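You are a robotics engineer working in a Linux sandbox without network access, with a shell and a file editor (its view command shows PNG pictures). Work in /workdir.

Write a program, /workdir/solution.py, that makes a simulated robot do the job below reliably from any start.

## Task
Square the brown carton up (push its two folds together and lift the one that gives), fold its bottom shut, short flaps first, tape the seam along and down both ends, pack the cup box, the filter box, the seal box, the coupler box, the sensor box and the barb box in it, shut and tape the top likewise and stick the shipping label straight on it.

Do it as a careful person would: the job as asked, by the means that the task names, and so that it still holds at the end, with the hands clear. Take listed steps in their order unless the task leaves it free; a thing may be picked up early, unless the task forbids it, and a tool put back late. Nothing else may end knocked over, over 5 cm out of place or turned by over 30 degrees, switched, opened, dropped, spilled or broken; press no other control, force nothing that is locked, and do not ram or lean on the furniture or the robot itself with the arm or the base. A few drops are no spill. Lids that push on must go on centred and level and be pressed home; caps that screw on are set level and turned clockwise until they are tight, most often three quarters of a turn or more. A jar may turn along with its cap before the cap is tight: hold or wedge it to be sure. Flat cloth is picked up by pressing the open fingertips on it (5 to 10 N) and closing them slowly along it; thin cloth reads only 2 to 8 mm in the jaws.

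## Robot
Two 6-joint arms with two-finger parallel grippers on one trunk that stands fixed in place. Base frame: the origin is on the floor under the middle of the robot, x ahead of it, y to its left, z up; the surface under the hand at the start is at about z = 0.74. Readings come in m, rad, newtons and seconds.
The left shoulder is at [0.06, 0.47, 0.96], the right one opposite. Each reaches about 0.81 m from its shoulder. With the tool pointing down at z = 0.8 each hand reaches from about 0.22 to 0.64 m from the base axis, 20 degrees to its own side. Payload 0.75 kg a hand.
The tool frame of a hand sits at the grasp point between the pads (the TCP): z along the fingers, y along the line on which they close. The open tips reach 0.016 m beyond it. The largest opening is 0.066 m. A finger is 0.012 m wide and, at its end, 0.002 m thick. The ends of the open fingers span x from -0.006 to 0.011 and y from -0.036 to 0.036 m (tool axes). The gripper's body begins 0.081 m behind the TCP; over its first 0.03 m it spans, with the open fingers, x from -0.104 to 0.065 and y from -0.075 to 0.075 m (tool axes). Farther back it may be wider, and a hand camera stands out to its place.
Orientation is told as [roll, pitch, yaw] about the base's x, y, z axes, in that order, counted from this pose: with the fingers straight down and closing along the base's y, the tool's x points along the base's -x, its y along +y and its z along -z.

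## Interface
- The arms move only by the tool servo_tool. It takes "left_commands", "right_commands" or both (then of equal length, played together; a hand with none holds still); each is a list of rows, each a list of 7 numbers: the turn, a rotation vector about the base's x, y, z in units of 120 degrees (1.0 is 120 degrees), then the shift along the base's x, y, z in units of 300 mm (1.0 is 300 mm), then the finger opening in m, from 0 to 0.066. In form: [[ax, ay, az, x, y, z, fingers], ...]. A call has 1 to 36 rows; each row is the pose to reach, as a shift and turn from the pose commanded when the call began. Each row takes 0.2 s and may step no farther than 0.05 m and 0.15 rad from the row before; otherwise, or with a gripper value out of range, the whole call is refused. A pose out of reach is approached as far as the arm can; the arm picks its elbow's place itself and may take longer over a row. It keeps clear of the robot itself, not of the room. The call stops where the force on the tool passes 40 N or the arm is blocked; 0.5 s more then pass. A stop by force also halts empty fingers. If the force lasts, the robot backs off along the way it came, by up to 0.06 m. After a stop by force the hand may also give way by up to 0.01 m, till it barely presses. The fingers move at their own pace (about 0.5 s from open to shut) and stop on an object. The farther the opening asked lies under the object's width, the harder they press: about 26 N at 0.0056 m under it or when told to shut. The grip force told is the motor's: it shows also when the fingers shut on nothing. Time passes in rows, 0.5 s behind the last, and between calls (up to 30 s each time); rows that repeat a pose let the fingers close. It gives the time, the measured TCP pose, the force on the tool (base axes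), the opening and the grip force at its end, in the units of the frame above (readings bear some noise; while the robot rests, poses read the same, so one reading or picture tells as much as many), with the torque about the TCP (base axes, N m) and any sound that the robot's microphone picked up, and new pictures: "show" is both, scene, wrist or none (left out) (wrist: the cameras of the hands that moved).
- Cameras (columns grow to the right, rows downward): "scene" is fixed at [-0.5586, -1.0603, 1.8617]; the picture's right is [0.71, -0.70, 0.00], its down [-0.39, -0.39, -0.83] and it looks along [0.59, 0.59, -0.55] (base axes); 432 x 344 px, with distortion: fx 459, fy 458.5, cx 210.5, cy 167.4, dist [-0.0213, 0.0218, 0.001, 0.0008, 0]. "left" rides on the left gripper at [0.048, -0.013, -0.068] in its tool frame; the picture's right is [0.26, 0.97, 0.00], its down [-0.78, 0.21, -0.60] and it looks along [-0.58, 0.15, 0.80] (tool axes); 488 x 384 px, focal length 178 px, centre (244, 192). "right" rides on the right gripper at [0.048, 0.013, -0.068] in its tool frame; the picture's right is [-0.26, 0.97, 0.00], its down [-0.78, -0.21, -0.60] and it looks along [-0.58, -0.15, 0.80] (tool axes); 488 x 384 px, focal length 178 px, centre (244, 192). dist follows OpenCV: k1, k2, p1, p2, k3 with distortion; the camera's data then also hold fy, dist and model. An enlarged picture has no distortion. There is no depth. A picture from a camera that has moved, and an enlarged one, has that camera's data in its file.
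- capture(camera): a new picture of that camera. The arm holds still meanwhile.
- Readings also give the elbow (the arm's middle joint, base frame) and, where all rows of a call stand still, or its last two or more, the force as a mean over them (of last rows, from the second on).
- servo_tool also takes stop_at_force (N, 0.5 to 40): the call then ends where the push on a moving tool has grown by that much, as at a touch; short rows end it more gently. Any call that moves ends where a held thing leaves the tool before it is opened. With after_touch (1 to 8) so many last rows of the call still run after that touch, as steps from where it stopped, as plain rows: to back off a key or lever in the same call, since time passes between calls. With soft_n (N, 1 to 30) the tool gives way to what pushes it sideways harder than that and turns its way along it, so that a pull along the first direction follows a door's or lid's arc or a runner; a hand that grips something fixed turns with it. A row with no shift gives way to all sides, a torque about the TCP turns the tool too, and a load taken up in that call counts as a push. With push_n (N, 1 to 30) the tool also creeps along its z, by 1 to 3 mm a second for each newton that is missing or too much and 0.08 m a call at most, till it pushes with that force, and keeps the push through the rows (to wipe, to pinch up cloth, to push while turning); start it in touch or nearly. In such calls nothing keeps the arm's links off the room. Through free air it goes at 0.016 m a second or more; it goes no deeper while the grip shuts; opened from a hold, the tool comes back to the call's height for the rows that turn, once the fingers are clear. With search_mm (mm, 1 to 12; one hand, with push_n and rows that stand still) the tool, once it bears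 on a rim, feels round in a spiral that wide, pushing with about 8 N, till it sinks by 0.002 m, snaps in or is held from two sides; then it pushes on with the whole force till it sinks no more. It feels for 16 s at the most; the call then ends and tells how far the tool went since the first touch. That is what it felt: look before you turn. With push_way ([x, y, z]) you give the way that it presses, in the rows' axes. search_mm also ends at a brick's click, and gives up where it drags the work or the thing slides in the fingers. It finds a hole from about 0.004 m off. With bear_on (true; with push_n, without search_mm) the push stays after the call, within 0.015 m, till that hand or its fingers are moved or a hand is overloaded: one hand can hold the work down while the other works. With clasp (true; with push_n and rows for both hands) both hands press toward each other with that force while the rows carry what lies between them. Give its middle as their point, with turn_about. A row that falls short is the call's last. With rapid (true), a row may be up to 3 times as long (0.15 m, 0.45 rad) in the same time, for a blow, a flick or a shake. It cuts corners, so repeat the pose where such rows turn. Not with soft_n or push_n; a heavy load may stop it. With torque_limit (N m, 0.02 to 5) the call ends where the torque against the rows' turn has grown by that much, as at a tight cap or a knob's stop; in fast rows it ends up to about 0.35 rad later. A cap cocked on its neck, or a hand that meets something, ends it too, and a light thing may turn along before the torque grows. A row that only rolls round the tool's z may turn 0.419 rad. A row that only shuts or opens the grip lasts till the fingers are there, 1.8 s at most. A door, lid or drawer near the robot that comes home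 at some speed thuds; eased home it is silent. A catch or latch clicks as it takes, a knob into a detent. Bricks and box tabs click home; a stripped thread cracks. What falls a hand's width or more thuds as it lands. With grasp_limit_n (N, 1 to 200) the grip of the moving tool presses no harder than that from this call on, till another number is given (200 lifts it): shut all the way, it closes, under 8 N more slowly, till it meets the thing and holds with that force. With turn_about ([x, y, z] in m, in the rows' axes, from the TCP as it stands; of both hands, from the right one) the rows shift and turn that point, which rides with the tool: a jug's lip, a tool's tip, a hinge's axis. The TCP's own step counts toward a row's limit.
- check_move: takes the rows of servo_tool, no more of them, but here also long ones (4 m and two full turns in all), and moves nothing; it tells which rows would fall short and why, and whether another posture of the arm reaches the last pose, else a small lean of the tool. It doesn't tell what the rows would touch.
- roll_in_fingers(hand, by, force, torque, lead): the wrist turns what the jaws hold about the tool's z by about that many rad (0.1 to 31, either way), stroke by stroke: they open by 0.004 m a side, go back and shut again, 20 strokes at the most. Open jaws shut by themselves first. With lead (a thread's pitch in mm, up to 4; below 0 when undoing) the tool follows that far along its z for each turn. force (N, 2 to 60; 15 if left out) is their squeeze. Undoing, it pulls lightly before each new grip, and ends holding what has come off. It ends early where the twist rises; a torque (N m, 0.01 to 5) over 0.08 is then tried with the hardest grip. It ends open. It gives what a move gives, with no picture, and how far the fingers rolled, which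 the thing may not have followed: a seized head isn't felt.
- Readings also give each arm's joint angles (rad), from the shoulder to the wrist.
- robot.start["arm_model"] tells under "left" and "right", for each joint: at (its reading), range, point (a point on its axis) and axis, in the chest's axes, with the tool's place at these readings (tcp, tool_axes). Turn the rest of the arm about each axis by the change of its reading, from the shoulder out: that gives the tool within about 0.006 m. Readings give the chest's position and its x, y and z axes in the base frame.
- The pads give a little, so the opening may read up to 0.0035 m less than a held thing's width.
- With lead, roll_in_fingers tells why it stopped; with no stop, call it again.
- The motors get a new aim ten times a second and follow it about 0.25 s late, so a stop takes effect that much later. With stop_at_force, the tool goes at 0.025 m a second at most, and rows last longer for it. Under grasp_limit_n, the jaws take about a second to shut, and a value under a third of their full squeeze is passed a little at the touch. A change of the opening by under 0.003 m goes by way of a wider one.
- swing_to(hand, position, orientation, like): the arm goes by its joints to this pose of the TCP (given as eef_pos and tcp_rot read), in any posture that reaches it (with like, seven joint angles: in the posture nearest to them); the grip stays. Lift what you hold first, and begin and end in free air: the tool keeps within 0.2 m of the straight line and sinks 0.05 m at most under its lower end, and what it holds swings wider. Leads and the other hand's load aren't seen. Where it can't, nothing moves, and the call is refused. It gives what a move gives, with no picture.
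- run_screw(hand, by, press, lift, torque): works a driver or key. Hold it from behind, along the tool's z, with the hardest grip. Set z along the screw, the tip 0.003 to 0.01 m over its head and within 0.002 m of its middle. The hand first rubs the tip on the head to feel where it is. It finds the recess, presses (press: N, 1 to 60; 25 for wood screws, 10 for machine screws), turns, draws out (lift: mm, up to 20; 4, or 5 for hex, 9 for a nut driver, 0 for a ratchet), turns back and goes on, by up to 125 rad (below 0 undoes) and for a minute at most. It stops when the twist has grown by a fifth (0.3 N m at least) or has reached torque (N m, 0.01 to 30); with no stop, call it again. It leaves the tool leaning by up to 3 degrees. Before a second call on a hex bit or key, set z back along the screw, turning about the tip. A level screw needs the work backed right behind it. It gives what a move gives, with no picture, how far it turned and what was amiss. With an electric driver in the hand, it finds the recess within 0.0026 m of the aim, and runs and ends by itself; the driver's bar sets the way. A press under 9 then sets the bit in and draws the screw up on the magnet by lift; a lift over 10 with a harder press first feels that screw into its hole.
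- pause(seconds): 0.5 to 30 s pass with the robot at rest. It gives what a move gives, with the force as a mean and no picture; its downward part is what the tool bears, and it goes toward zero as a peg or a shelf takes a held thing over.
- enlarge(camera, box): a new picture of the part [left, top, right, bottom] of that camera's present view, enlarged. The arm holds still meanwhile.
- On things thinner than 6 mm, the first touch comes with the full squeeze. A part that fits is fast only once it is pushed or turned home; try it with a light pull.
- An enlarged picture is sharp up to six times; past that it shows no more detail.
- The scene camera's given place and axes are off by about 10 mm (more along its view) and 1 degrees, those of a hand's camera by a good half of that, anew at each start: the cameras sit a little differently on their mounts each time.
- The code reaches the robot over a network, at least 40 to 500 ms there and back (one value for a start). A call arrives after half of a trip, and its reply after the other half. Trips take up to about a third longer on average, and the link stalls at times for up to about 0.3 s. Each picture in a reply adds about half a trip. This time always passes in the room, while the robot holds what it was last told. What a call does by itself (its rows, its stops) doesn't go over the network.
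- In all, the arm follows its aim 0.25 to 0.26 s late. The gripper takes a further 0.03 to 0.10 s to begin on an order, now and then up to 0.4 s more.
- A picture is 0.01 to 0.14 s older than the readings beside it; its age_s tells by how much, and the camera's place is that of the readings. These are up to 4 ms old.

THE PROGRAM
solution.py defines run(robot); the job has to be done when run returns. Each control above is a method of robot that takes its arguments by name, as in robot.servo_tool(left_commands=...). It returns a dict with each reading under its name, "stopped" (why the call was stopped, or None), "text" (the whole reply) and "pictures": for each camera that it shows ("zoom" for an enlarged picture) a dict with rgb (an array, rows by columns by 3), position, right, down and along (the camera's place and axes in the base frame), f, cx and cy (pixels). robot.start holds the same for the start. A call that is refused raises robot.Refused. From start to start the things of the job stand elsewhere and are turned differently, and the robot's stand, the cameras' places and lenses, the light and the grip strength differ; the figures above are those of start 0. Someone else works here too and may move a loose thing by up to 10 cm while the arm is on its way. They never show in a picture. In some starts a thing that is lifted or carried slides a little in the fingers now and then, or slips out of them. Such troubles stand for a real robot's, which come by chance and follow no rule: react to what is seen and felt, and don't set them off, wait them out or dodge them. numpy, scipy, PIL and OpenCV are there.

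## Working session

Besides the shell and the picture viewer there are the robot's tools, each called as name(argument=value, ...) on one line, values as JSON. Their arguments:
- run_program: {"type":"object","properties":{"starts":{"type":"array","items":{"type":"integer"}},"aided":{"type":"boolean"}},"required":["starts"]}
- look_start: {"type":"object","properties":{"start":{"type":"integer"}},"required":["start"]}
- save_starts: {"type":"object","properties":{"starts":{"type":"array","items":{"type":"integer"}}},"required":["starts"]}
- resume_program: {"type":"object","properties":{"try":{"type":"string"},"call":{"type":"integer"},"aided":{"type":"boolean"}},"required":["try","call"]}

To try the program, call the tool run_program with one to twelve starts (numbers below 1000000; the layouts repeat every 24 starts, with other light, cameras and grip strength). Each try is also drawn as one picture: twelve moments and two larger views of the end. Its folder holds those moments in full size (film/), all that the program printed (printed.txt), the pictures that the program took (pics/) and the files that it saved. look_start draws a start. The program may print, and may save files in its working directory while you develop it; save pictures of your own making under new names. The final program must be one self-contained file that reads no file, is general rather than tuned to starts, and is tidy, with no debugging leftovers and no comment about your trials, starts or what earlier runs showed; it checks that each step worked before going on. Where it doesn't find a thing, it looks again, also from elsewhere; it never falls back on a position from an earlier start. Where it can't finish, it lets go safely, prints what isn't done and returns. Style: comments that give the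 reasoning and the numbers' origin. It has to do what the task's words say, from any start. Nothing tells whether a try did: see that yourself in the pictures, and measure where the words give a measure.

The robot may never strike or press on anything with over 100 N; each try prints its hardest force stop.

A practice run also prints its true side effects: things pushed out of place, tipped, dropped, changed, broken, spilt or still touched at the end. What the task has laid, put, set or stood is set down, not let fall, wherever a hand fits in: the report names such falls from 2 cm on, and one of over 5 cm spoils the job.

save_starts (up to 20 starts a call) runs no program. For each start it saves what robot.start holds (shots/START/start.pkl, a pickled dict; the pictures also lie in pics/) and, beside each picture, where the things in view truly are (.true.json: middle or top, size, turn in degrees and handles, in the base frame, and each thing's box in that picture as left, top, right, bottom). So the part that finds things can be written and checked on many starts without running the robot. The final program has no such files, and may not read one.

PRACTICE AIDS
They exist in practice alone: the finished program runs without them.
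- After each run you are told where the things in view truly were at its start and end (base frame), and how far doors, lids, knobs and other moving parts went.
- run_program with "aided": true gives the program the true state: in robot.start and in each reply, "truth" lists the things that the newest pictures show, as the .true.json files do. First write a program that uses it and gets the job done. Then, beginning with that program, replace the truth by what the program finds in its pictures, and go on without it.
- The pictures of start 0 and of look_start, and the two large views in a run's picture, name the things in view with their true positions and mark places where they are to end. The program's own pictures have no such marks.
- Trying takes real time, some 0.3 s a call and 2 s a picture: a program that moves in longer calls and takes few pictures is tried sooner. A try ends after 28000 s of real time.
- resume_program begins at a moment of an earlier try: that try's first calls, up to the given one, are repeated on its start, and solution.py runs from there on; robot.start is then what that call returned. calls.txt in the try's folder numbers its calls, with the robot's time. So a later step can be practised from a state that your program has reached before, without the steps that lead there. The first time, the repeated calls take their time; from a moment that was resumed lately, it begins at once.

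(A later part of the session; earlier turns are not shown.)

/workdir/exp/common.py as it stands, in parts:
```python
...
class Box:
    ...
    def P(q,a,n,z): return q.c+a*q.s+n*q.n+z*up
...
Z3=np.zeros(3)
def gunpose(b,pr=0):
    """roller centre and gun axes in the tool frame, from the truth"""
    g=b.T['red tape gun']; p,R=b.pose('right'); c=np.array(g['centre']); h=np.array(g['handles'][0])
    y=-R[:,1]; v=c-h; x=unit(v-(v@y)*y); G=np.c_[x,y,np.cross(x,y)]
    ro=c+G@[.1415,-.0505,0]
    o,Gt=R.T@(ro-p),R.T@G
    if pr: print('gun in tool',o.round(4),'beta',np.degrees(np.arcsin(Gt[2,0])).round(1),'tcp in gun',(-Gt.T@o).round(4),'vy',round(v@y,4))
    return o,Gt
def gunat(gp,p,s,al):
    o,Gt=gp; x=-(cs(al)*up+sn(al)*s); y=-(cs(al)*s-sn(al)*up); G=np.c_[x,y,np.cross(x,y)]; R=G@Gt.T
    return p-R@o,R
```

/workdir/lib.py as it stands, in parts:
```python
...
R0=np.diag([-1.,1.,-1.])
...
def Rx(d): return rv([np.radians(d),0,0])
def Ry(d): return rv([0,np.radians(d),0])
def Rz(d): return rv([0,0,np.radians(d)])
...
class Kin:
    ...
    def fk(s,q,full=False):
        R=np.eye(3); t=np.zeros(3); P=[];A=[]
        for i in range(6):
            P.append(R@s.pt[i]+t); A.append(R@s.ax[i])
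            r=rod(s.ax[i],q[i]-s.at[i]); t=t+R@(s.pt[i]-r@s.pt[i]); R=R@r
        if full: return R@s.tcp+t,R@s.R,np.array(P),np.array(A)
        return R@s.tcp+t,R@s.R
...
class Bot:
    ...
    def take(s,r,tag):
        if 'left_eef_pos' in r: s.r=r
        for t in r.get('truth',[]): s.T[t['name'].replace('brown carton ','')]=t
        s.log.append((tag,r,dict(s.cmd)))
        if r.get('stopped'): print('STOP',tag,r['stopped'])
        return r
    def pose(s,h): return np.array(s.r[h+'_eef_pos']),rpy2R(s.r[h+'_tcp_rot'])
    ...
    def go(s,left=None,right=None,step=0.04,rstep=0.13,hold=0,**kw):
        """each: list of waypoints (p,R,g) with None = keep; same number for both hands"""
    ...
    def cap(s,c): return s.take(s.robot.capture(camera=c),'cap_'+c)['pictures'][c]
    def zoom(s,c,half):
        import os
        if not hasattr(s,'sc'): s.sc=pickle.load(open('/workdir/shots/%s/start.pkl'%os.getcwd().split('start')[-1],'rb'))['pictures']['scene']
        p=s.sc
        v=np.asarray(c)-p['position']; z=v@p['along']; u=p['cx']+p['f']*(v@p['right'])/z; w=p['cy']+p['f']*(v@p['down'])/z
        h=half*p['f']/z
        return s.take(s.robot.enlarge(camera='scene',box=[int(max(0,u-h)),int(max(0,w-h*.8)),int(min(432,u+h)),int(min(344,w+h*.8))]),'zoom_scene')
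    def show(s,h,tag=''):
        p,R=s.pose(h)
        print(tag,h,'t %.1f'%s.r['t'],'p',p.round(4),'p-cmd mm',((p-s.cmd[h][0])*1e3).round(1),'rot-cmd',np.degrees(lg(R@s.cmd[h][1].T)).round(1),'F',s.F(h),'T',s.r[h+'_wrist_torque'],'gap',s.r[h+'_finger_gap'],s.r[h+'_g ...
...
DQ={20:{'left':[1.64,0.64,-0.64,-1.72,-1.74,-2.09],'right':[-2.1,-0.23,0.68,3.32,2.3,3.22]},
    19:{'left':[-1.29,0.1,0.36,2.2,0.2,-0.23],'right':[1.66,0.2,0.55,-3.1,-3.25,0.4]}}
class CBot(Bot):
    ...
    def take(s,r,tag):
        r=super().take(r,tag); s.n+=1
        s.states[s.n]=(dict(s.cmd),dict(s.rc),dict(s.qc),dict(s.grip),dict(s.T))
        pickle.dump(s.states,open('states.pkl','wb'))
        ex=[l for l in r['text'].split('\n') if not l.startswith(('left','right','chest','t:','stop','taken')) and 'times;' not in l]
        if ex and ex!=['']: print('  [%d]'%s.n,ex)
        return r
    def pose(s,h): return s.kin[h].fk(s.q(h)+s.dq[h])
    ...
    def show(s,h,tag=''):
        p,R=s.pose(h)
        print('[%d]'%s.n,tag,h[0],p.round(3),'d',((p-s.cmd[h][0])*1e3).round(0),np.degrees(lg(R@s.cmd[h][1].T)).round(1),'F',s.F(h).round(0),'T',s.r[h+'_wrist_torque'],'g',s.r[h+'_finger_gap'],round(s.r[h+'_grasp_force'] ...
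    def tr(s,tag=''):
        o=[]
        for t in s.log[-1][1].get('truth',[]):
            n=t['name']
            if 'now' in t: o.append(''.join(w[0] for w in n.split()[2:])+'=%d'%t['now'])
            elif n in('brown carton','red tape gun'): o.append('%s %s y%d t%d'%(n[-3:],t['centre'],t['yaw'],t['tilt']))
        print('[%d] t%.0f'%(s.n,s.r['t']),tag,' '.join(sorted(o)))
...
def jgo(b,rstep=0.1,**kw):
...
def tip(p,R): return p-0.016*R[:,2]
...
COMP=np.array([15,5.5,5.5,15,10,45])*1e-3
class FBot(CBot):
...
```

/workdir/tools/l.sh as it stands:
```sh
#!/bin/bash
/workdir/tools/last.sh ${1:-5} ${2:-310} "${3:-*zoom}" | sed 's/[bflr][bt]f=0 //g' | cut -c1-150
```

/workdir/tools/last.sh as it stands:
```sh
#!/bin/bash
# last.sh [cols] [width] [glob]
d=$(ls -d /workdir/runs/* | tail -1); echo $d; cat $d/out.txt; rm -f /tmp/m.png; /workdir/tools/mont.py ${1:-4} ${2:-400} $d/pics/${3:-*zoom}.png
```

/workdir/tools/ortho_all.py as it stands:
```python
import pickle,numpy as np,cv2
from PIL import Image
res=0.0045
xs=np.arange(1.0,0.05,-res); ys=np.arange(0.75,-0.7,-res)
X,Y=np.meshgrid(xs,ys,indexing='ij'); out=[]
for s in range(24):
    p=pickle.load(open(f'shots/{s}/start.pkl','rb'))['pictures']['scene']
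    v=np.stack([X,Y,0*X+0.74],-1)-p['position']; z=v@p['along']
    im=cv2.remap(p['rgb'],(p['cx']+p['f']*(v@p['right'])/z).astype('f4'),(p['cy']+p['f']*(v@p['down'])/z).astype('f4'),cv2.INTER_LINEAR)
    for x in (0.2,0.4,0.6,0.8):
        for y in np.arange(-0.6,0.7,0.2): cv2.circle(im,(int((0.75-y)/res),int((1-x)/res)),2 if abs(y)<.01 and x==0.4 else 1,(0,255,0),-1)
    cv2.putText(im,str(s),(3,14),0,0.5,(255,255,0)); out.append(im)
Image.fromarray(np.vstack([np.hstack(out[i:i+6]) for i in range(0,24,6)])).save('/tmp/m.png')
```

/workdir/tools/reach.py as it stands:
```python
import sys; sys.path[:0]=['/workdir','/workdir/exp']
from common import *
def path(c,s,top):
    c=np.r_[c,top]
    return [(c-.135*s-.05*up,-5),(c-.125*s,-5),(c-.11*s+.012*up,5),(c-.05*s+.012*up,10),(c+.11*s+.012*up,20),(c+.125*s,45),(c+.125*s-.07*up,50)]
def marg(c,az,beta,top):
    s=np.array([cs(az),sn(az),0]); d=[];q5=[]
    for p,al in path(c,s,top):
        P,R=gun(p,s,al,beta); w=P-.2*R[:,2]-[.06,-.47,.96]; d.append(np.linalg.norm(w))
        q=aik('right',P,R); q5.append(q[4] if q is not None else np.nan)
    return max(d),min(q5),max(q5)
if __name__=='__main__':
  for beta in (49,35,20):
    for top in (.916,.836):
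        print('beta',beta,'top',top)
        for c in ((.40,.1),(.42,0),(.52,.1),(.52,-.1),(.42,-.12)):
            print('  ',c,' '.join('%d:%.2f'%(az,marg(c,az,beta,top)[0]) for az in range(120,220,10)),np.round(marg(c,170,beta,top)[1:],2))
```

```bash
cd /workdir; python3 tools/ortho_all.py; python3 tools/reach.py; cat tools/ba.py | head -80; cat tools/fit.py; cat runs/006_start20/solution.py
```

```text
beta 49 top 0.916
   (0.4, 0.1) 120:0.84 130:0.78 140:0.73 150:0.67 160:0.68 170:0.72 180:0.75 190:0.78 200:0.82 210:0.85 [nan nan]
   (0.42, 0) 120:0.74 130:0.69 140:0.63 150:0.61 160:0.64 170:0.68 180:0.71 190:0.74 200:0.77 210:0.80 [nan nan]
   (0.52, 0.1) 120:0.85 130:0.80 140:0.74 150:0.73 160:0.77 170:0.80 180:0.84 190:0.87 200:0.90 210:0.93 [nan nan]
   (0.52, -0.1) 120:0.67 130:0.61 140:0.62 150:0.65 160:0.69 170:0.72 180:0.75 190:0.78 200:0.81 210:0.83 [nan nan]
   (0.42, -0.12) 120:0.63 130:0.58 140:0.53 150:0.57 160:0.60 170:0.63 180:0.66 190:0.69 200:0.71 210:0.74 [nan nan]
beta 49 top 0.836
   (0.4, 0.1) 120:0.83 130:0.77 140:0.71 150:0.65 160:0.65 170:0.69 180:0.72 190:0.76 200:0.79 210:0.82 [nan nan]
   (0.42, 0) 120:0.73 130:0.67 140:0.61 150:0.57 160:0.61 170:0.65 180:0.68 190:0.72 200:0.75 210:0.77 [nan nan]
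   (0.52, 0.1) 120:0.84 130:0.78 140:0.72 150:0.70 160:0.74 170:0.78 180:0.82 190:0.85 200:0.88 210:0.91 [nan nan]
   (0.52, -0.1) 120:0.65 130:0.59 140:0.59 150:0.62 160:0.66 170:0.69 180:0.73 190:0.75 200:0.78 210:0.80 [nan nan]
   (0.42, -0.12) 120:0.61 130:0.55 140:0.50 150:0.53 160:0.56 170:0.60 180:0.63 190:0.66 200:0.69 210:0.71 [0.5  1.45]
beta 35 top 0.916
   (0.4, 0.1) 120:0.79 130:0.74 140:0.68 150:0.62 160:0.64 170:0.68 180:0.72 190:0.75 200:0.79 210:0.82 [nan nan]
   (0.42, 0) 120:0.70 130:0.64 140:0.59 150:0.57 160:0.60 170:0.64 180:0.68 190:0.72 200:0.75 210:0.78 [nan nan]
   (0.52, 0.1) 120:0.81 130:0.75 140:0.69 150:0.69 160:0.73 170:0.77 180:0.81 190:0.85 200:0.88 210:0.91 [nan nan]
   (0.52, -0.1) 120:0.62 130:0.56 140:0.58 150:0.62 160:0.65 170:0.69 180:0.73 190:0.76 200:0.79 210:0.81 [nan nan]
   (0.42, -0.12) 120:0.58 130:0.53 140:0.49 150:0.53 160:0.56 170:0.60 180:0.63 190:0.67 200:0.69 210:0.72 [0.47 1.41]
beta 35 top 0.836
   (0.4, 0.1) 120:0.78 130:0.73 140:0.67 150:0.60 160:0.61 170:0.65 180:0.69 190:0.73 200:0.77 210:0.80 [nan nan]
   (0.42, 0) 120:0.69 130:0.63 140:0.57 150:0.53 160:0.57 170:0.61 180:0.65 190:0.69 200:0.73 210:0.76 [nan nan]
   (0.52, 0.1) 120:0.80 130:0.74 140:0.67 150:0.66 160:0.71 170:0.75 180:0.79 190:0.82 200:0.86 210:0.89 [nan nan]
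   (0.52, -0.1) 120:0.60 130:0.54 140:0.55 150:0.59 160:0.63 170:0.67 180:0.70 190:0.74 200:0.77 210:0.79 [nan nan]
   (0.42, -0.12) 120:0.57 130:0.51 140:0.45 150:0.49 160:0.53 170:0.57 180:0.60 190:0.64 200:0.67 210:0.70 [0.23 1.2 ]
beta 20 top 0.916
   (0.4, 0.1) 120:0.75 130:0.69 140:0.63 150:0.58 160:0.60 170:0.64 180:0.68 190:0.73 200:0.77 210:0.80 [nan nan]
   (0.42, 0) 120:0.65 130:0.60 140:0.54 150:0.53 160:0.57 170:0.61 180:0.65 190:0.69 200:0.73 210:0.76 [0.18 1.06]
   (0.52, 0.1) 120:0.76 130:0.70 140:0.65 150:0.65 160:0.69 170:0.74 180:0.78 190:0.82 200:0.86 210:0.89 [nan nan]
   (0.52, -0.1) 120:0.57 130:0.52 140:0.54 150:0.58 160:0.62 170:0.66 180:0.70 190:0.74 200:0.77 210:0.80 [nan nan]
   (0.42, -0.12) 120:0.53 130:0.48 140:0.45 150:0.49 160:0.53 170:0.57 180:0.60 190:0.64 200:0.67 210:0.70 [0.31 1.19]
beta 20 top 0.836
   (0.4, 0.1) 120:0.74 130:0.68 140:0.62 150:0.56 160:0.58 170:0.62 180:0.66 190:0.71 200:0.75 210:0.79 [nan nan]
   (0.42, 0) 120:0.64 130:0.59 140:0.53 150:0.50 160:0.54 170:0.58 180:0.63 190:0.67 200:0.71 210:0.74 [0.24 0.98]
   (0.52, 0.1) 120:0.76 130:0.70 140:0.64 150:0.63 160:0.67 170:0.72 180:0.76 190:0.81 200:0.85 210:0.88 [nan nan]
   (0.52, -0.1) 120:0.56 130:0.50 140:0.51 150:0.56 160:0.60 170:0.64 180:0.68 190:0.72 200:0.75 210:0.78 [nan nan]
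   (0.42, -0.12) 120:0.52 130:0.47 140:0.42 150:0.46 160:0.50 170:0.54 180:0.58 190:0.62 200:0.65 210:0.69 [0.43 1.11]
import sys; sys.path.insert(0,'/workdir')
from lib import *
import cv2, scipy.sparse as sp
from scipy.sparse.linalg import spsolve
run=sys.argv[1]
L=pickle.load(open(run+'/log.pkl','rb'))
V=[]
for tag,r,c in L:
    for cam,p in r.get('pictures',{}).items():
        if cam=='scene': continue
        h=cam if cam in H else 'scene'
        Rc=np.c_[p['right'],p['down'],p['along']]; U,_,W=np.linalg.svd(Rc)
        V.append(dict(h=h,im=p['rgb'],c=p['position'],R=U@W,f=p['f'],cx=p['cx'],cy=p['cy'],r={k:v for k,v in r.items() if k!='pictures'}))
sift=cv2.SIFT_create(1500,contrastThreshold=0.02,enable_precise_upscale=True)
for v in V:
    g=cv2.cvtColor(v['im'],cv2.COLOR_RGB2GRAY)
    m=cv2.morphologyEx((g<35).astype(np.uint8),cv2.MORPH_OPEN,np.ones((7,7),np.uint8)); m=cv2.dilate(m,np.ones((9,9),np.uint8))
    k,d=sift.detectAndCompute(g,(1-m)*255)
    d=np.sqrt(d/d.sum(1,keepdims=True))
    v['uv']=np.array([a.pt for a in k])+0.5; v['d']=d
    v['n']=np.c_[(v['uv'][:,0]-v['cx'])/v['f'],(v['uv'][:,1]-v['cy'])/v['f'],np.ones(len(k))]
    w=v['n']@v['R'].T; v['w']=w/np.linalg.norm(w,axis=1,keepdims=True)
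par={}
def find(a):
    while par.setdefault(a,a)!=a: par[a]=par[par[a]]; a=par[a]
    return a
for i,a in enumerate(V):
    for j,b in enumerate(V[:i]):
        S=a['d']@b['d'].T; o=np.argsort(-S,1)[:,:2]; ar=np.arange(len(S))
        d1=np.sqrt(np.maximum(2-2*S[ar,o[:,0]],0)); d2=np.sqrt(2-2*S[ar,o[:,1]])
        ok=(d1<0.8*d2)&(S.argmax(0)[o[:,0]]==ar); I=ar[ok]; K=o[ok,0]
        t=unit(a['c']-b['c']+1e-9); n=np.cross(t,a['w'][I]); e=np.abs((n*b['w'][K]).sum(1))
        ok=e<0.15; I=I[ok];K=K[ok]
        if len(I)<12 or (a['h']==b['h']=='scene'): continue
        E,m=cv2.findEssentialMat(a['n'][I,:2],b['n'][K,:2],np.eye(3),cv2.RANSAC,0.999,1/178)
        if m is None or m.sum()<10: continue
        for x,y in zip(I[m[:,0]>0],K[m[:,0]>0]): par[find((i,x))]=find((j,y))
tr={}
for a in list(par): tr.setdefault(find(a),[]).append(a)
tr=[t for t in tr.values() if len(t)>=3 and len({a for a,_ in t})==len(t)]
X=[];O=[]
for t in tr:
    A=np.zeros((3,3));B=np.zeros(3)
    for i,k in t:
        M=np.eye(3)-np.outer(V[i]['w'][k],V[i]['w'][k]); A+=M;B+=M@V[i]['c']
    if np.linalg.eigvalsh(A)[0]<0.02: continue
    x=np.linalg.solve(A,B)
    if min(unit(x-V[i]['c'])@V[i]['w'][k] for i,k in t)<0.98: continue
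    for i,k in t: O.append((i,len(X),*V[i]['n'][k,:2],V[i]['f']))
    X.append(x)
X=np.array(X);O=np.array(O); vi=O[:,0].astype(int); pi=O[:,1].astype(int)
s0=[i for i,v in enumerate(V) if v['h']=='scene']
for i in s0: vi[vi==i]=s0[0]
C=np.array([v['c'] for v in V]); R=np.array([v['R'] for v in V]); n=len(V)
def sk(v): 
    z=0*v[:,0]; return np.stack([np.stack([z,-v[:,2],v[:,1]],1),np.stack([v[:,2],z,-v[:,0]],1),np.stack([-v[:,1],v[:,0],z],1)],1)
for it in range(40):
    d=X[pi]-C[vi]; y=np.einsum('nji,nj->ni',R[vi],d); f=O[:,4]
    e=(y[:,:2]/y[:,2:]-O[:,2:4])*f[:,None]
    Jy=np.zeros((len(e),2,3)); Jy[:,0,0]=Jy[:,1,1]=1/y[:,2]; Jy[:,:,2]=-y[:,:2]/y[:,2:]**2; Jy*=f[:,None,None]
    JX=Jy@R[vi].transpose(0,2,1); Jr=JX@sk(d)
    s=max(0.6,20*0.8**it); w=1/np.sqrt(1+(e**2).sum(1)/s**2)/0.4
    Jall=np.concatenate([-JX,Jr,JX],2)*w[:,None,None]
    col=np.c_[6*vi[:,None]+np.arange(6),6*n+3*pi[:,None]+np.arange(3)]
    Jm=sp.csr_matrix((Jall.ravel(),(np.repeat(np.arange(2*len(e)),9),np.repeat(col[:,None],2,1).ravel())),shape=(2*len(e),6*n+3*len(X)))
    pw=np.r_[np.tile([1/0.02]*3+[1/0.07]*3,n),np.ones(3*len(X))*3]**2
    pe=np.r_[np.concatenate([np.r_[C[i]-V[i]['c'],lg(R[i]@V[i]['R'].T)] for i in range(n)]),np.zeros(3*len(X))]
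    dx=-spsolve((Jm.T@Jm+sp.diags(pw)).tocsc(),Jm.T@(e*w[:,None]).ravel()+pw*pe)
    for i in range(n): C[i]+=dx[6*i:6*i+3]; R[i]=rv(dx[6*i+3:6*i+6])@R[i]
    X+=dx[6*n:].reshape(-1,3)
er=np.linalg.norm(e,axis=1); print('pts',len(X),'obs',len(O),'med err',np.median(er))
for i,v in enumerate(V):
    v['C']=C[i];v['Rt']=R[i];v['cnt']=int(((vi==i)&(er<1.5)).sum())
    for k in ('d','uv','n','w'): del v[k]
pickle.dump((V,X),open(run+'/ba.pkl','wb'))
if len(sys.argv)>2:
  for h in ('scene',)+H:
    for i,v in enumerate(V):
        if v['h']==h and v['cnt']: print(h,v['cnt'],((C[i]-v['c'])*1e3).round(1),np.degrees(lg(R[i]@v['R'].T)).round(2))
import sys; sys.path.insert(0,'/workdir')
from lib import *
from scipy.optimize import least_squares
for run in sys.argv[1:]:
    V,X=pickle.load(open(run+'/ba.pkl','rb'))
    am=V[0]['r']['arm_model']; K={h:Kin(am[h],np.array([0,0,.96])) for h in H}
    D=[v for v in V if v['h'] in H and v['cnt']>=40]
    for v in D:
        h=v['h']; v['q']=np.array(v['r'][h+'_joint angles'])[J]; p,R,P,A=K[h].fk(v['q'],True); v['fk']=(p,R,P,A)
        v['ct']=R.T@(v['c']-p); v['Rc']=R.T@v['R']
    def res(x,mode,out=False):
        o=[]
        for v in D:
            h=v['h']; y=x[7:19] if h=='left' else x[19:31]
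            p,R=K[h].fk(v['q']+y[:6]*(mode>0))
            c=p+R@(y[6:9]+rv(y[9:12])@v['ct']); Rc=R@rv(y[9:12])@v['Rc']
            m=np.array([.4,0,.9]); C=m+x[:3]+(1+x[6])*rv(x[3:6])@(v['C']-m); Rt=rv(x[3:6])@v['Rt']
            o.append(np.r_[(C-c)*1e3,np.degrees(lg(Rt@Rc.T))*5])
        if out: return np.array(o)
        return np.r_[np.ravel(o),x[7:13]/0.02,x[19:25]/0.02]
    for mode in (0,1):
        s=least_squares(res,np.zeros(31),args=(mode,),loss='soft_l1'); o=res(s.x,mode,True); x=s.x
        print(run,mode,'rms mm',o[:,:3].std(0).round(2),'deg',(o[:,3:].std(0)/5).round(2),'glob',(x[:3]*1e3).round(1),np.degrees(x[3:6]).round(2),x[6].round(4))
        for y in (x[7:19],x[19:31]): print('   dq',np.degrees(y[:6]).round(2),'t',(y[6:9]*1e3).round(1),'r',np.degrees(y[9:]).round(2))
    if run==sys.argv[1]:
      for v,e in zip(D,o):
        if v['cnt']>75: print(v['h'],v['cnt'],v['q'].round(2),e[:3].round(1),(e[3:]/5).round(2),'tool',(v['fk'][1].T@e[3:]/5).round(2))
import os,sys,time
sys.path.insert(0,"/workdir")
from lib import *
def run(robot):
    b=Bot(robot); rng=np.random.default_rng(0)
    t0=time.time()
    for h in H: print(b.kin[h].fk(b.q(h))[0]-b.pose(h)[0], np.degrees(lg(b.kin[h].fk(b.q(h))[1]@b.pose(h)[1].T)))
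    r=b.go(left=([0.3,0.3,1.05],R0),right=([0.3,-0.3,1.05],R0))
    print(r['text'],time.time()-t0)
    print(robot.check_move(left_commands=[[0,0,0,0,0,0,0.06],[0,0,0,3,0,0,0.06]])['text'])
    b.cap('scene')
    for c in ([0.5,0.35,0.75],[0.45,0,0.75],[0.7,0,0.85],[0.45,-0.35,0.75]): b.zoom(c,0.22)
    for k in range(24):
        tg={}
        for h,sg in zip(H,(1,-1)):
            while True:
                p=np.array([rng.uniform(0.25,0.48),sg*rng.uniform(0.14,0.42),rng.uniform(0.92,1.08)])
                R=Rz(-sg*rng.uniform(0,80))@Ry(-rng.uniform(-15,35))@Rx(rng.uniform(-20,20))@R0@Rz(rng.uniform(-40,40))
                q,e=b.kin[h].ik(p,R,b.q(h))
                if e<1e-4 and abs(q[3])<1.3: break
            tg[h]=(p,R)
        b.go(left=tg['left'],right=tg['right'],hold=1,show='wrist')
        for h in H: b.show(h)
    print(time.time()-t0)
    b.save()
```

View /tmp/m.png

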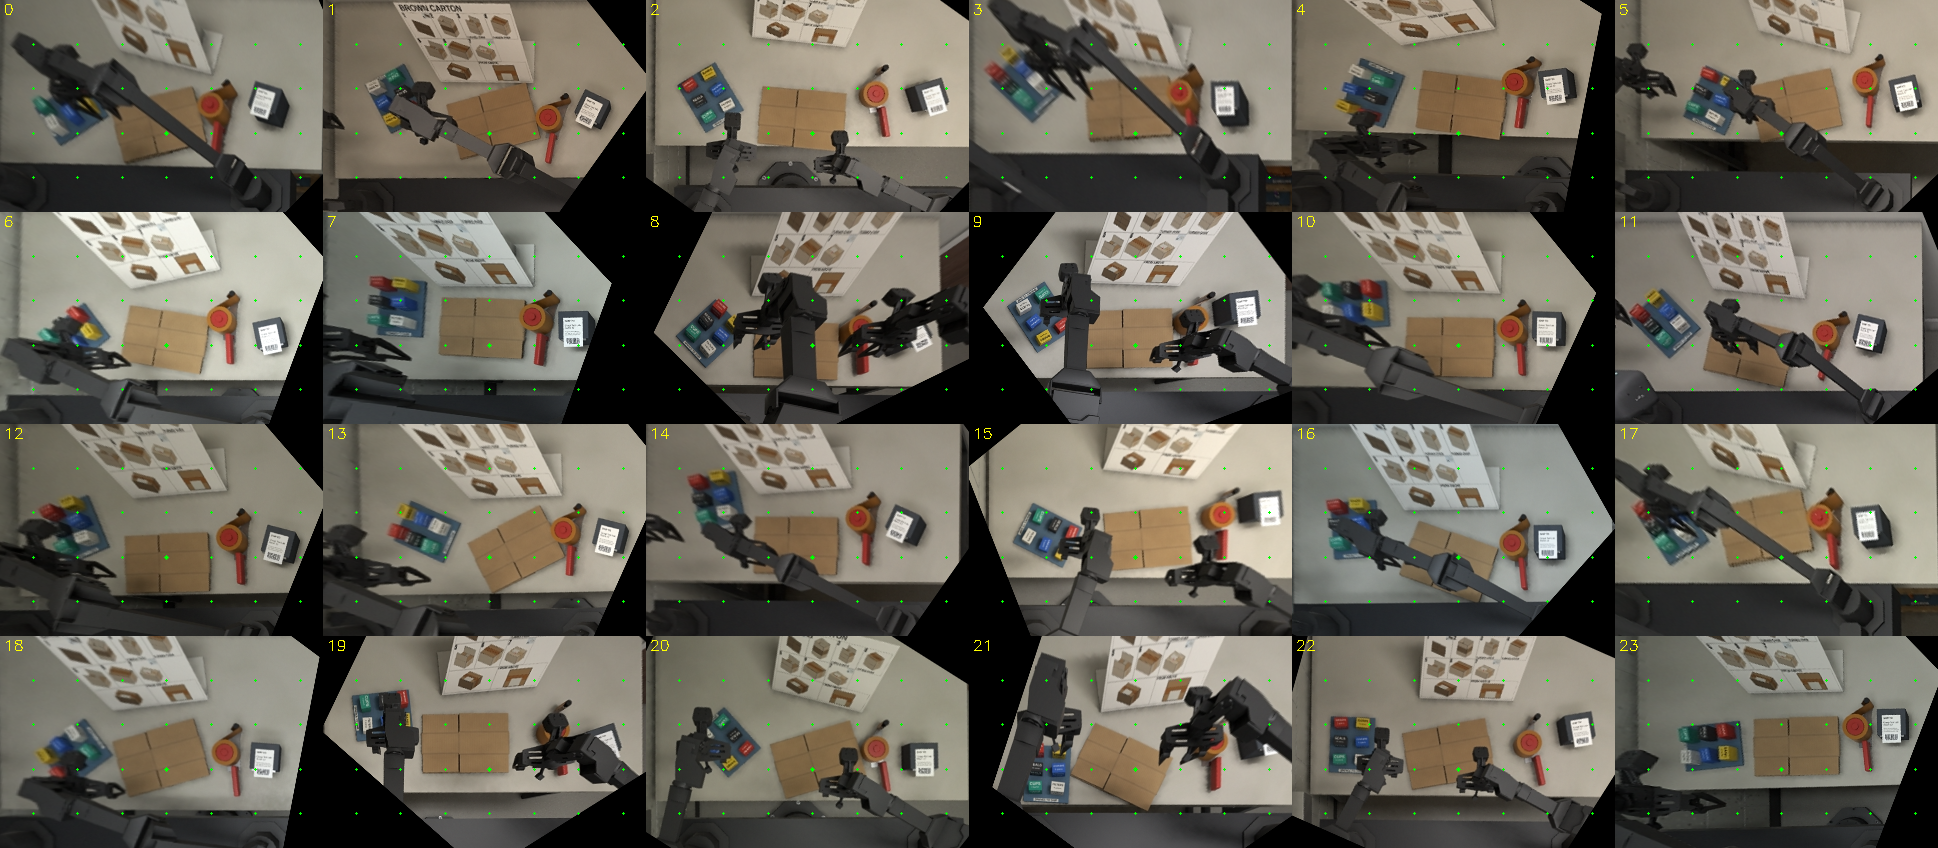

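```bash
cd /workdir; cat > solution.py <<'EOF'
import sys
sys.path[:0]=["/workdir","/workdir/exp"]
from common import *
def run(robot):
    b=FBot(robot,DQ[20],('029_start20',104))
    B=Box([.386,-.030],147,.9165); M=np.c_[B.s,B.n,up]
    gp=gunpose(b); b.fo['right']=gp[0]; b.load['right']=(.35,gp[0]+gp[1]@[-.125,.045,0])
    def rep():
        p,R=b.pose('right'); g=b.T['red tape gun']; v=R.T@(np.array(g['centre'])-g['handles'][0])
        q=b.q('right'); p0,R0_,P,A=b.kin['right'].fk(q+b.dq['right'],True); lev=np.cross(A[0],p+R@gp[0]-P[0])@B.s
        print('   roller',((p+R@gp[0]-B.c)@M*1e3).round(),'F from q1 %.1f'%((b.qm['right'][0]-q[0])/COMP[0]/lev),'pry %.1f'%np.degrees((-v[1]-.0165)/.0935))
    at=lambda a,z,al=0:gunat(gp,B.P(a,0,z),B.s,al)
    b.go(right=at(-.14,-.055),step=.01)
    for f in (1,1.5,2,2.5,3,3.5,4,4.5,5):
        print('f',f)
        b.go(right=at(-.126,-.055),step=.005); b.go(right=(None,),hold=4,F={'right':f*B.s}); rep()
        r=b.go(right=at(-.126,-.015),step=.004); rep()
        if 'rip' in r['text']: break
        b.go(right=[at(-.135,-.015),at(-.135,-.055)],step=.01,F={'right':Z3})
    b.go(right=at(-.126,-.001),step=.004); rep()
    b.go(right=at(-.126,-.001),hold=2,F={'right':Z3})
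    b.go(right=[at(-.126,.02),at(-.105,.02)],step=.004); rep()
    x=-.105
    for f in (0,1,2,3,4):
        print('top',f); b.go(right=at(x,.014),hold=3,F={'right':-f*up}); x+=.025; b.go(right=at(x,.014,-10),step=.004); rep()
    b.go(right=at(x,.04,-10),step=.004,F={'right':Z3}); rep(); b.zoom([.40,-.04,.92],.16); b.take(robot.enlarge(camera='left',box=[150,130,310,260]),'z')
    b.go(right=at(x,.06,-30),step=.004); rep(); b.zoom([.40,-.04,.92],.16); b.take(robot.enlarge(camera='left',box=[150,130,310,260]),'z')
    p,R=b.cmd['right']; b.go(right=(p-.12*B.n,),step=.008); rep(); b.zoom([.40,-.04,.92],.16); b.take(robot.enlarge(camera='left',box=[150,130,310,260]),'z')
EOF
```

```text
(no output)
```

resume_program(try="029_start20", call=104, aided=true)

```text
start 20: the program ran to its end; ended at 301 s after 58 calls; force stops 0; side effects: carton back bottom is still touched; carton front bottom is still touched; tape gun is still touched; picture: runs/034_start20/film.png
truly, at the start (base frame, m): brown carton middle [0.409, 0.059, 0.742], turned -74.0 degrees; cup box middle [0.599, 0.407, 0.765], turned 135.0 degrees; brown carton inside top [0.369, 0.047, 0.823], turned -74.0 degrees; filter box middle [0.535, 0.478, 0.765], turned 128.0 degrees; seal box middle [0.539, 0.354, 0.765], turned 130.0 degrees; coupler box middle [0.475, 0.425, 0.765], turned 137.0 degrees; sensor box middle [0.479, 0.3, 0.765], turned 136.0 degrees; barb box middle [0.416, 0.372, 0.765], turned 129.0 degrees; shipping label middle [0.409, -0.455, 0.815], turned -89.0 degrees; brown carton front bottom flap middle [0.324, 0.034, 0.742], turned to 0.0 degrees (shut 90.0, open 0.0); brown carton left bottom flap middle [0.319, 0.064, 0.748], turned to 0.0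 degrees (shut 90.0, open 0.0); brown carton back bottom flap middle [0.369, -0.119, 0.751], turned to 0.0 degrees (shut 90.0, open 0.0); brown carton left wall middle [0.401, 0.088, 0.748], turned to 2.0 degrees (shut 90.0, open 0.0); brown carton back wall middle [0.454, -0.094, 0.751], turned to 178.0 degrees (shut 90.0, open 0.0); parts board middle [0.513, 0.395, 0.744], turned 132.0 degrees; brown carton left top flap middle [0.482, 0.112, 0.748], turned to 0.0 degrees (shut 90.0, open 0.0)
truly, at the end (base frame, m): brown carton middle [0.341, -0.1, 0.869], turned -33.0 degrees; cup box middle [0.599, 0.407, 0.765], turned 135.0 degrees; brown carton inside top [0.385, -0.031, 0.911], turned -33.0 degrees; filter box middle [0.535, 0.478, 0.765], turned 128.0 degrees; seal box middle [0.539, 0.354, 0.765], turned 130.0 degrees; coupler box middle [0.475, 0.425, 0.765], turned 137.0 degrees; sensor box middle [0.479, 0.3, 0.765], turned 136.0 degrees; barb box middle [0.416, 0.372, 0.765], turned 129.0 degrees; shipping label middle [0.409, -0.455, 0.815], turned -89.0 degrees; brown carton left bottom flap middle [0.325, 0.008, 0.913], turned to 90.0 degrees (shut 90.0, open 0.0); red tape gun middle [0.4, -0.184, 1.072], turned 147.0 degrees; brown carton left wall middle [0.291, 0.03, 0.869], turned to 89.9 degrees (shut 90.0, open 0.0); brown carton back bottom flap middle [0.407, 0.004, 0.917], turned to 90.3 degrees (shut 90.0, open 0.0); brown carton front bottom flap middle [0.363, -0.065, 0.917], turned to 90.3 degrees (shut 90.0, open 0.0); brown carton back wall middle [0.429, 0.038, 0.869], turned to 90.1 degrees (shut 90.0, open 0.0); brown carton left top flap middle [0.291, 0.03, 0.784], turned to -0.0 degrees (shut 90.0, open 0.0)
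truly, parts that move: brown carton front bottom flap turns from 90 (shut) to 0 (open) degrees: 0 at the start, 0 to 90.3 on the way, 90.3 at the end; brown carton left bottom flap turns from 90 (shut) to 0 (open) degrees: 0 at the start, 0 to 90 on the way, 90 at the end; brown carton back bottom flap turns from 90 (shut) to 0 (open) degrees: 0 at the start, 0 to 90.3 on the way, 90.3 at the end; brown carton left wall turns from 90 (shut) to 0 (open) degrees: 2 at the start, 2 to 90.1 on the way, 89.9 at the end; brown carton back wall turns from 90 (shut) to 0 (open) degrees: 178 at the start, 89.9 to 178 on the way, 90.1 at the end; brown carton left top flap turns from 90 (shut) to 0 (open) degrees: 0 at the start, 0 to 0 on the way, -0 at the end
```

```bash
cd /workdir; tools/l.sh 4 390 '*'
```

```text
/workdir/runs/034_start20
f 1
   roller [-125.   -1.  -58.] F from q1 1.1 pry 0.1
   roller [-125.    1.  -15.] F from q1 1.1 pry 0.2
f 1.5
   roller [-124.   -1.  -58.] F from q1 1.4 pry 0.4
   roller [-124.   -0.  -14.] F from q1 1.6 pry 0.6
f 2
   roller [-124.    1.  -57.] F from q1 1.9 pry 0.6
   roller [-124.    0.  -14.] F from q1 1.9 pry 0.4
f 2.5
   roller [-123.    0.  -57.] F from q1 2.4 pry 0.7
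   roller [-123.    2.  -11.] F from q1 2.4 pry 1.0
f 3
   roller [-123.    1.  -56.] F from q1 2.7 pry 0.9
   roller [-122.    1.  -14.] F from q1 2.6 pry 1.2
f 3.5
   roller [-122.    1.  -57.] F from q1 3.4 pry 0.9
   roller [-122.    2.  -13.] F from q1 3.1 pry 1.6
f 4
   roller [-121.    1.  -57.] F from q1 3.4 pry 1.4
   roller [-119.    1.  -17.] F from q1 3.3 pry 2.1
f 4.5
   roller [-121.    1.  -57.] F from q1 3.8 pry 1.3
   roller [-118.    1.  -16.] F from q1 3.8 pry 2.2
f 5
   roller [-120.    0.  -56.] F from q1 4.7 pry 1.7
  [140] ['heard: rip']
   roller [-117.    1.  -18.] F from q1 4.3 pry 2.5
   roller [-117.    2.   -1.] F from q1 4.3 pry 2.4
  [142] ['heard: rip']
   roller [-105.   -0.   19.] F from q1 0.8 pry 1.8
top 0
   roller [-82.   2.  17.] F from q1 -0.6 pry 1.7
top 1
  [146] ['heard: rip']
   roller [-57.   0.  16.] F from q1 -0.6 pry 0.3
top 2
  [148] ['heard: rip']
  [149] ['heard: rip']
   roller [-33.   2.  16.] F from q1 -0.3 pry 0.1
top 3
  [150] ['heard: rip']
  [151] ['heard: rip']
   roller [-8.  1. 15.] F from q1 -0.5 pry 0.2
top 4
  [153] ['heard: rip']
   roller [17. -0. 15.] F from q1 -0.1 pry -0.6
   roller [17.  1. 41.] F from q1 -0.1 pry -0.0
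   roller [19. -0. 61.] F from q1 -1.0 pry -0.6
  [160] ['heard: snap']
   roller [  21. -119.   60.] F from q1 -0.9 pry -0.4
```

View /tmp/m.png

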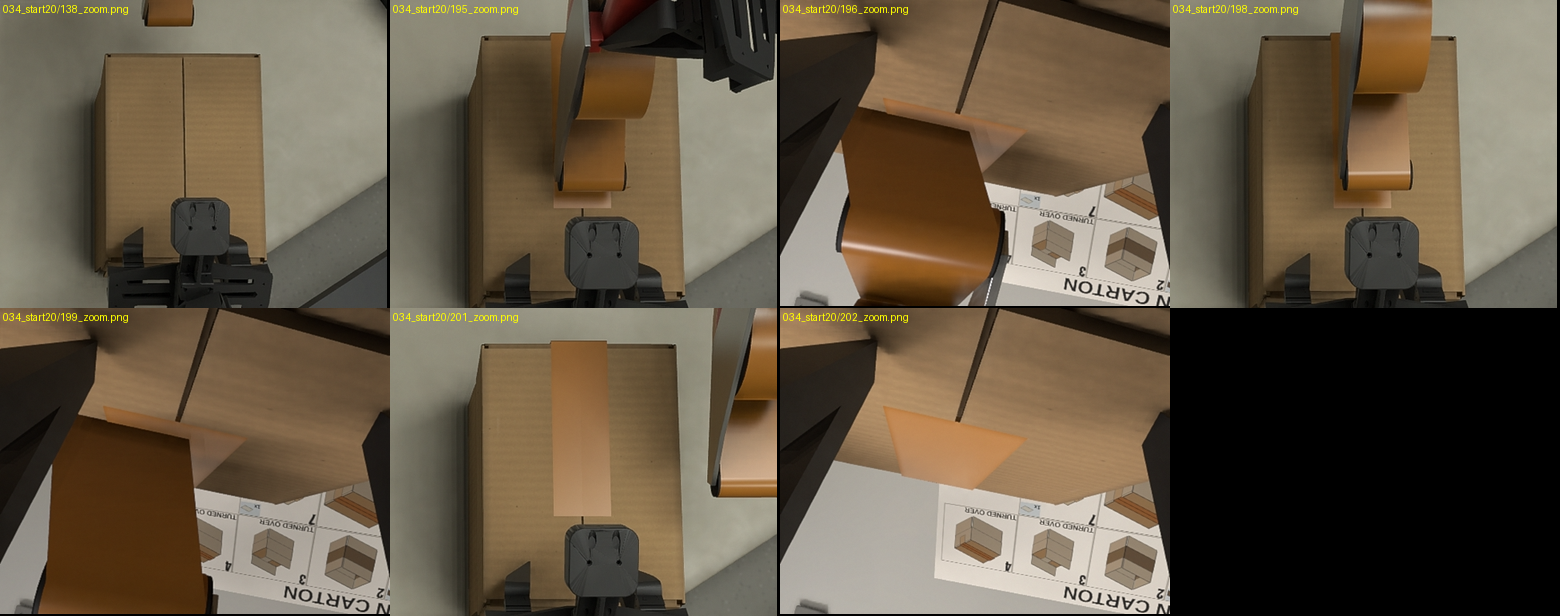

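```bash
cd /workdir
cat > solution.py <<'EOF'
import sys
sys.path[:0]=["/workdir","/workdir/exp"]
from common import *
def run(robot):
    b=FBot(robot,DQ[20],('029_start20',98))
    g=b.T['red tape gun']; G=Rz(g['yaw']); h0=np.array(g['handles'][0])
    for beta,xt,zt in ((30,.056,-.018),(30,.056,-.010),(20,.054,-.018),(40,.056,-.018)):
        R=G@Ry(-beta)@R0@Rz(180); hp=tip(h0+G@[xt,0,zt],R); b.load['right']=None
        b.go(right=[(hp+.05*up,R,.045),(hp,)],step=0.02,hold=1)
        b.go(right=(None,None,0),hold=3); b.show('right'); gunpose(b,1)
        if beta==30 and zt<-.015: b.cap('right'); b.zoom(hp,.08)
        b.load['right']=(.35,np.array([.05,0,.03]))
        b.go(right=(hp+[0,0,0.12],),step=0.02); gunpose(b,1)
        for t in (2,10):
            b.take(robot.pause(seconds=t),'p'); gunpose(b,1)
        b.cap('right')
        o,Gt=gunpose(b); R=G@Gt.T; p=h0+G@[.235,-.034,0]-R@o
        b.go(right=[(p+.03*up,R),(p,)],step=.01); b.load['right']=None; b.go(right=(None,None,.045),hold=2); b.tr()
        g=b.T['red tape gun']; G=Rz(g['yaw']); h0=np.array(g['handles'][0])
    R=G@Rx(50)@R0@Rz(-90)
    b.go(right=(p+.12*up,None,.066)); jgo(b,right=(h0+G@[.03,-.02,.05],R),show='wrist')
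EOF
```

```text
(no output)
```

resume_program(try="029_start20", call=98, aided=true)

```text
start 20: the program ran to its end; ended at 294 s after 36 calls; force stops 1, the hardest at 44 N; side effects: ship label is still touched; carton back bottom is still touched; carton front bottom is still touched; picture: runs/035_start20/film.png
truly, at the start (base frame, m): brown carton middle [0.409, 0.059, 0.742], turned -74.0 degrees; cup box middle [0.599, 0.407, 0.765], turned 135.0 degrees; brown carton inside top [0.369, 0.047, 0.823], turned -74.0 degrees; filter box middle [0.535, 0.478, 0.765], turned 128.0 degrees; seal box middle [0.539, 0.354, 0.765], turned 130.0 degrees; coupler box middle [0.475, 0.425, 0.765], turned 137.0 degrees; sensor box middle [0.479, 0.3, 0.765], turned 136.0 degrees; barb box middle [0.416, 0.372, 0.765], turned 129.0 degrees; shipping label middle [0.409, -0.455, 0.815], turned -89.0 degrees; brown carton front bottom flap middle [0.324, 0.034, 0.742], turned to 0.0 degrees (shut 90.0, open 0.0); brown carton left bottom flap middle [0.319, 0.064, 0.748], turned to 0.0 degrees (shut 90.0, open 0.0); brown carton back bottom flap middle [0.369, -0.119, 0.751], turned to 0.0 degrees (shut 90.0, open 0.0); brown carton left wall middle [0.401, 0.088, 0.748], turned to 2.0 degrees (shut 90.0, open 0.0); brown carton back wall middle [0.454, -0.094, 0.751], turned to 178.0 degrees (shut 90.0, open 0.0); parts board middle [0.513, 0.395, 0.744], turned 132.0 degrees; brown carton left top flap middle [0.482, 0.112, 0.748], turned to 0.0 degrees (shut 90.0, open 0.0)
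truly, at the end (base frame, m): brown carton middle [0.342, -0.1, 0.869], turned -33.0 degrees; cup box middle [0.599, 0.407, 0.765], turned 135.0 degrees; brown carton inside top [0.386, -0.031, 0.911], turned -33.0 degrees; filter box middle [0.535, 0.478, 0.765], turned 128.0 degrees; seal box middle [0.539, 0.354, 0.765], turned 130.0 degrees; coupler box middle [0.475, 0.425, 0.765], turned 137.0 degrees; sensor box middle [0.479, 0.3, 0.765], turned 136.0 degrees; barb box middle [0.416, 0.372, 0.765], turned 129.0 degrees; shipping label middle [0.409, -0.455, 0.815], turned -89.0 degrees; brown carton left bottom flap middle [0.326, 0.007, 0.913], turned to 89.6 degrees (shut 90.0, open 0.0); label feeder middle [0.435, -0.455, 0.777], turned -89.0 degrees; brown carton left wall middle [0.291, 0.029, 0.869], turned to 89.9 degrees (shut 90.0, open 0.0); brown carton back bottom flap middle [0.408, 0.004, 0.92], turned to 85.9 degrees (shut 90.0, open 0.0); brown carton front bottom flap middle [0.363, -0.066, 0.919], turned to 87.9 degrees (shut 90.0, open 0.0); brown carton back wall middle [0.43, 0.038, 0.869], turned to 90.1 degrees (shut 90.0, open 0.0); brown carton right bottom flap middle [0.446, -0.069, 0.913], turned to 89.6 degrees (shut 90.0, open 0.0)
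truly, parts that move: brown carton front bottom flap turns from 90 (shut) to 0 (open) degrees: 0 at the start, 0 to 90.3 on the way, 87.9 at the end; brown carton left bottom flap turns from 90 (shut) to 0 (open) degrees: 0 at the start, 0 to 90 on the way, 89.6 at the end; brown carton back bottom flap turns from 90 (shut) to 0 (open) degrees: 0 at the start, 0 to 90.3 on the way, 85.9 at the end; brown carton left wall turns from 90 (shut) to 0 (open) degrees: 2 at the start, 2 to 90.3 on the way, 89.9 at the end; brown carton back wall turns from 90 (shut) to 0 (open) degrees: 178 at the start, 89.7 to 178 on the way, 90.1 at the end; brown carton left top flap turns from 90 (shut) to 0 (open) degrees: 0 at the start, 0 to 0 on the way, -0 at the end; brown carton right bottom flap turns from 90 (shut) to 0 (open) degrees: 89.7 at the start, 89.6 to 90 on the way, 89.6 at the end; brown carton right wall turns from 90 (shut) to 0 (open) degrees: 89.4 at the start, 89.4 to 90.3 on the way, 90.2 at the end
```

```bash
cd /workdir; tools/l.sh 4 390 '*'
```

```text
/workdir/runs/035_start20
[100]  r 395 -305 764 | d 0 0 0 | F 0 -1 3 | g 21.7
gun in tool [0.1653 0.0317 0.0901] beta 30.0 tcp in gun [-0.1882  0.0317 -0.0046] vy 0.0164
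gun in tool [0.1545 0.0295 0.1077] beta 36.6 tcp in gun [-0.1883  0.0295 -0.0056] vy 0.0198
gun in tool [0.1455 0.0297 0.1228] beta 42.7 tcp in gun [-0.1902  0.0297 -0.0084] vy 0.0191
gun in tool [0.1267 0.0298 0.143 ] beta 51.5 tcp in gun [-0.1907  0.0298 -0.0101] vy 0.0185
[108] t215  bbf=90 bw=89 fbf=90 gun [0.439, -0.283, 0.769] y8 t0 lbf=90 lw=90 ton [0.341, -0.099, 0.869] y-33 t90
[110]  r 396 -307 773 | d 1 -1 0 | F -3 -1 2 | g 21.7
gun in tool [0.1603 0.0311 0.0972] beta 30.0 tcp in gun [-0.1874  0.0311  0.0041] vy 0.0177
gun in tool [0.1553 0.0295 0.1049] beta 32.8 tcp in gun [-0.1873  0.0295  0.0039] vy 0.0197
gun in tool [0.1566 0.03   0.1037] beta 32.7 tcp in gun [-0.1879  0.03    0.0028] vy 0.0187
gun in tool [0.1552 0.029  0.1055] beta 33.1 tcp in gun [-0.1876  0.029   0.0036] vy 0.0196
[116] t238  bbf=90 bw=90 fbf=90 gun [0.438, -0.286, 0.769] y9 t0 lbf=90 lw=90 ton [0.341, -0.099, 0.869] y-33 t90
[118]  r 397 -311 766 | d 1 0 0 | F -2 0 3 | g 22.0
gun in tool [0.1756 0.0304 0.0607] beta 19.9 tcp in gun [-0.1857  0.0304 -0.0026] vy 0.0164
gun in tool [0.1716 0.0297 0.0772] beta 25.8 tcp in gun [-0.188   0.0297 -0.0053] vy 0.0194
gun in tool [0.1648 0.0292 0.0902] beta 30.3 tcp in gun [-0.1878  0.0292 -0.0054] vy 0.0198
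gun in tool [0.133  0.0301 0.137 ] beta 49.1 tcp in gun [-0.1906  0.0301 -0.0108] vy 0.0192
[124] t262  bbf=90 bw=90 fbf=90 gun [0.442, -0.286, 0.769] y10 t0 lbf=90 lw=90 ton [0.341, -0.099, 0.869] y-33 t90
[126]  r 397 -312 763 | d -1 -1 0 | F -4 -1 1 | g 22.0
gun in tool [0.1494 0.0318 0.1184] beta 40.1 tcp in gun [-0.1906  0.0318 -0.0058] vy 0.0169
gun in tool [0.136  0.0297 0.1341] beta 46.6 tcp in gun [-0.1909  0.0297 -0.0066] vy 0.02
gun in tool [0.1257 0.0304 0.1444] beta 51.6 tcp in gun [-0.1913  0.0304 -0.0088] vy 0.0192
gun in tool [0.1254 0.03   0.1453] beta 51.9 tcp in gun [-0.1917  0.03   -0.0089] vy 0.0199
[132] t285  bbf=90 bw=90 fbf=90 gun [0.444, -0.287, 0.769] y11 t0 lbf=90 lw=90 ton [0.341, -0.1, 0.869] y-33 t90
jgo right [-0.04  0.48  2.07  0.97  1.12 -2.5 ]
STOP servo stopped in row 35 (right hand): the force on the tool passed its limit at 44 N (the readings are from after the stop); the commanded pose i
```

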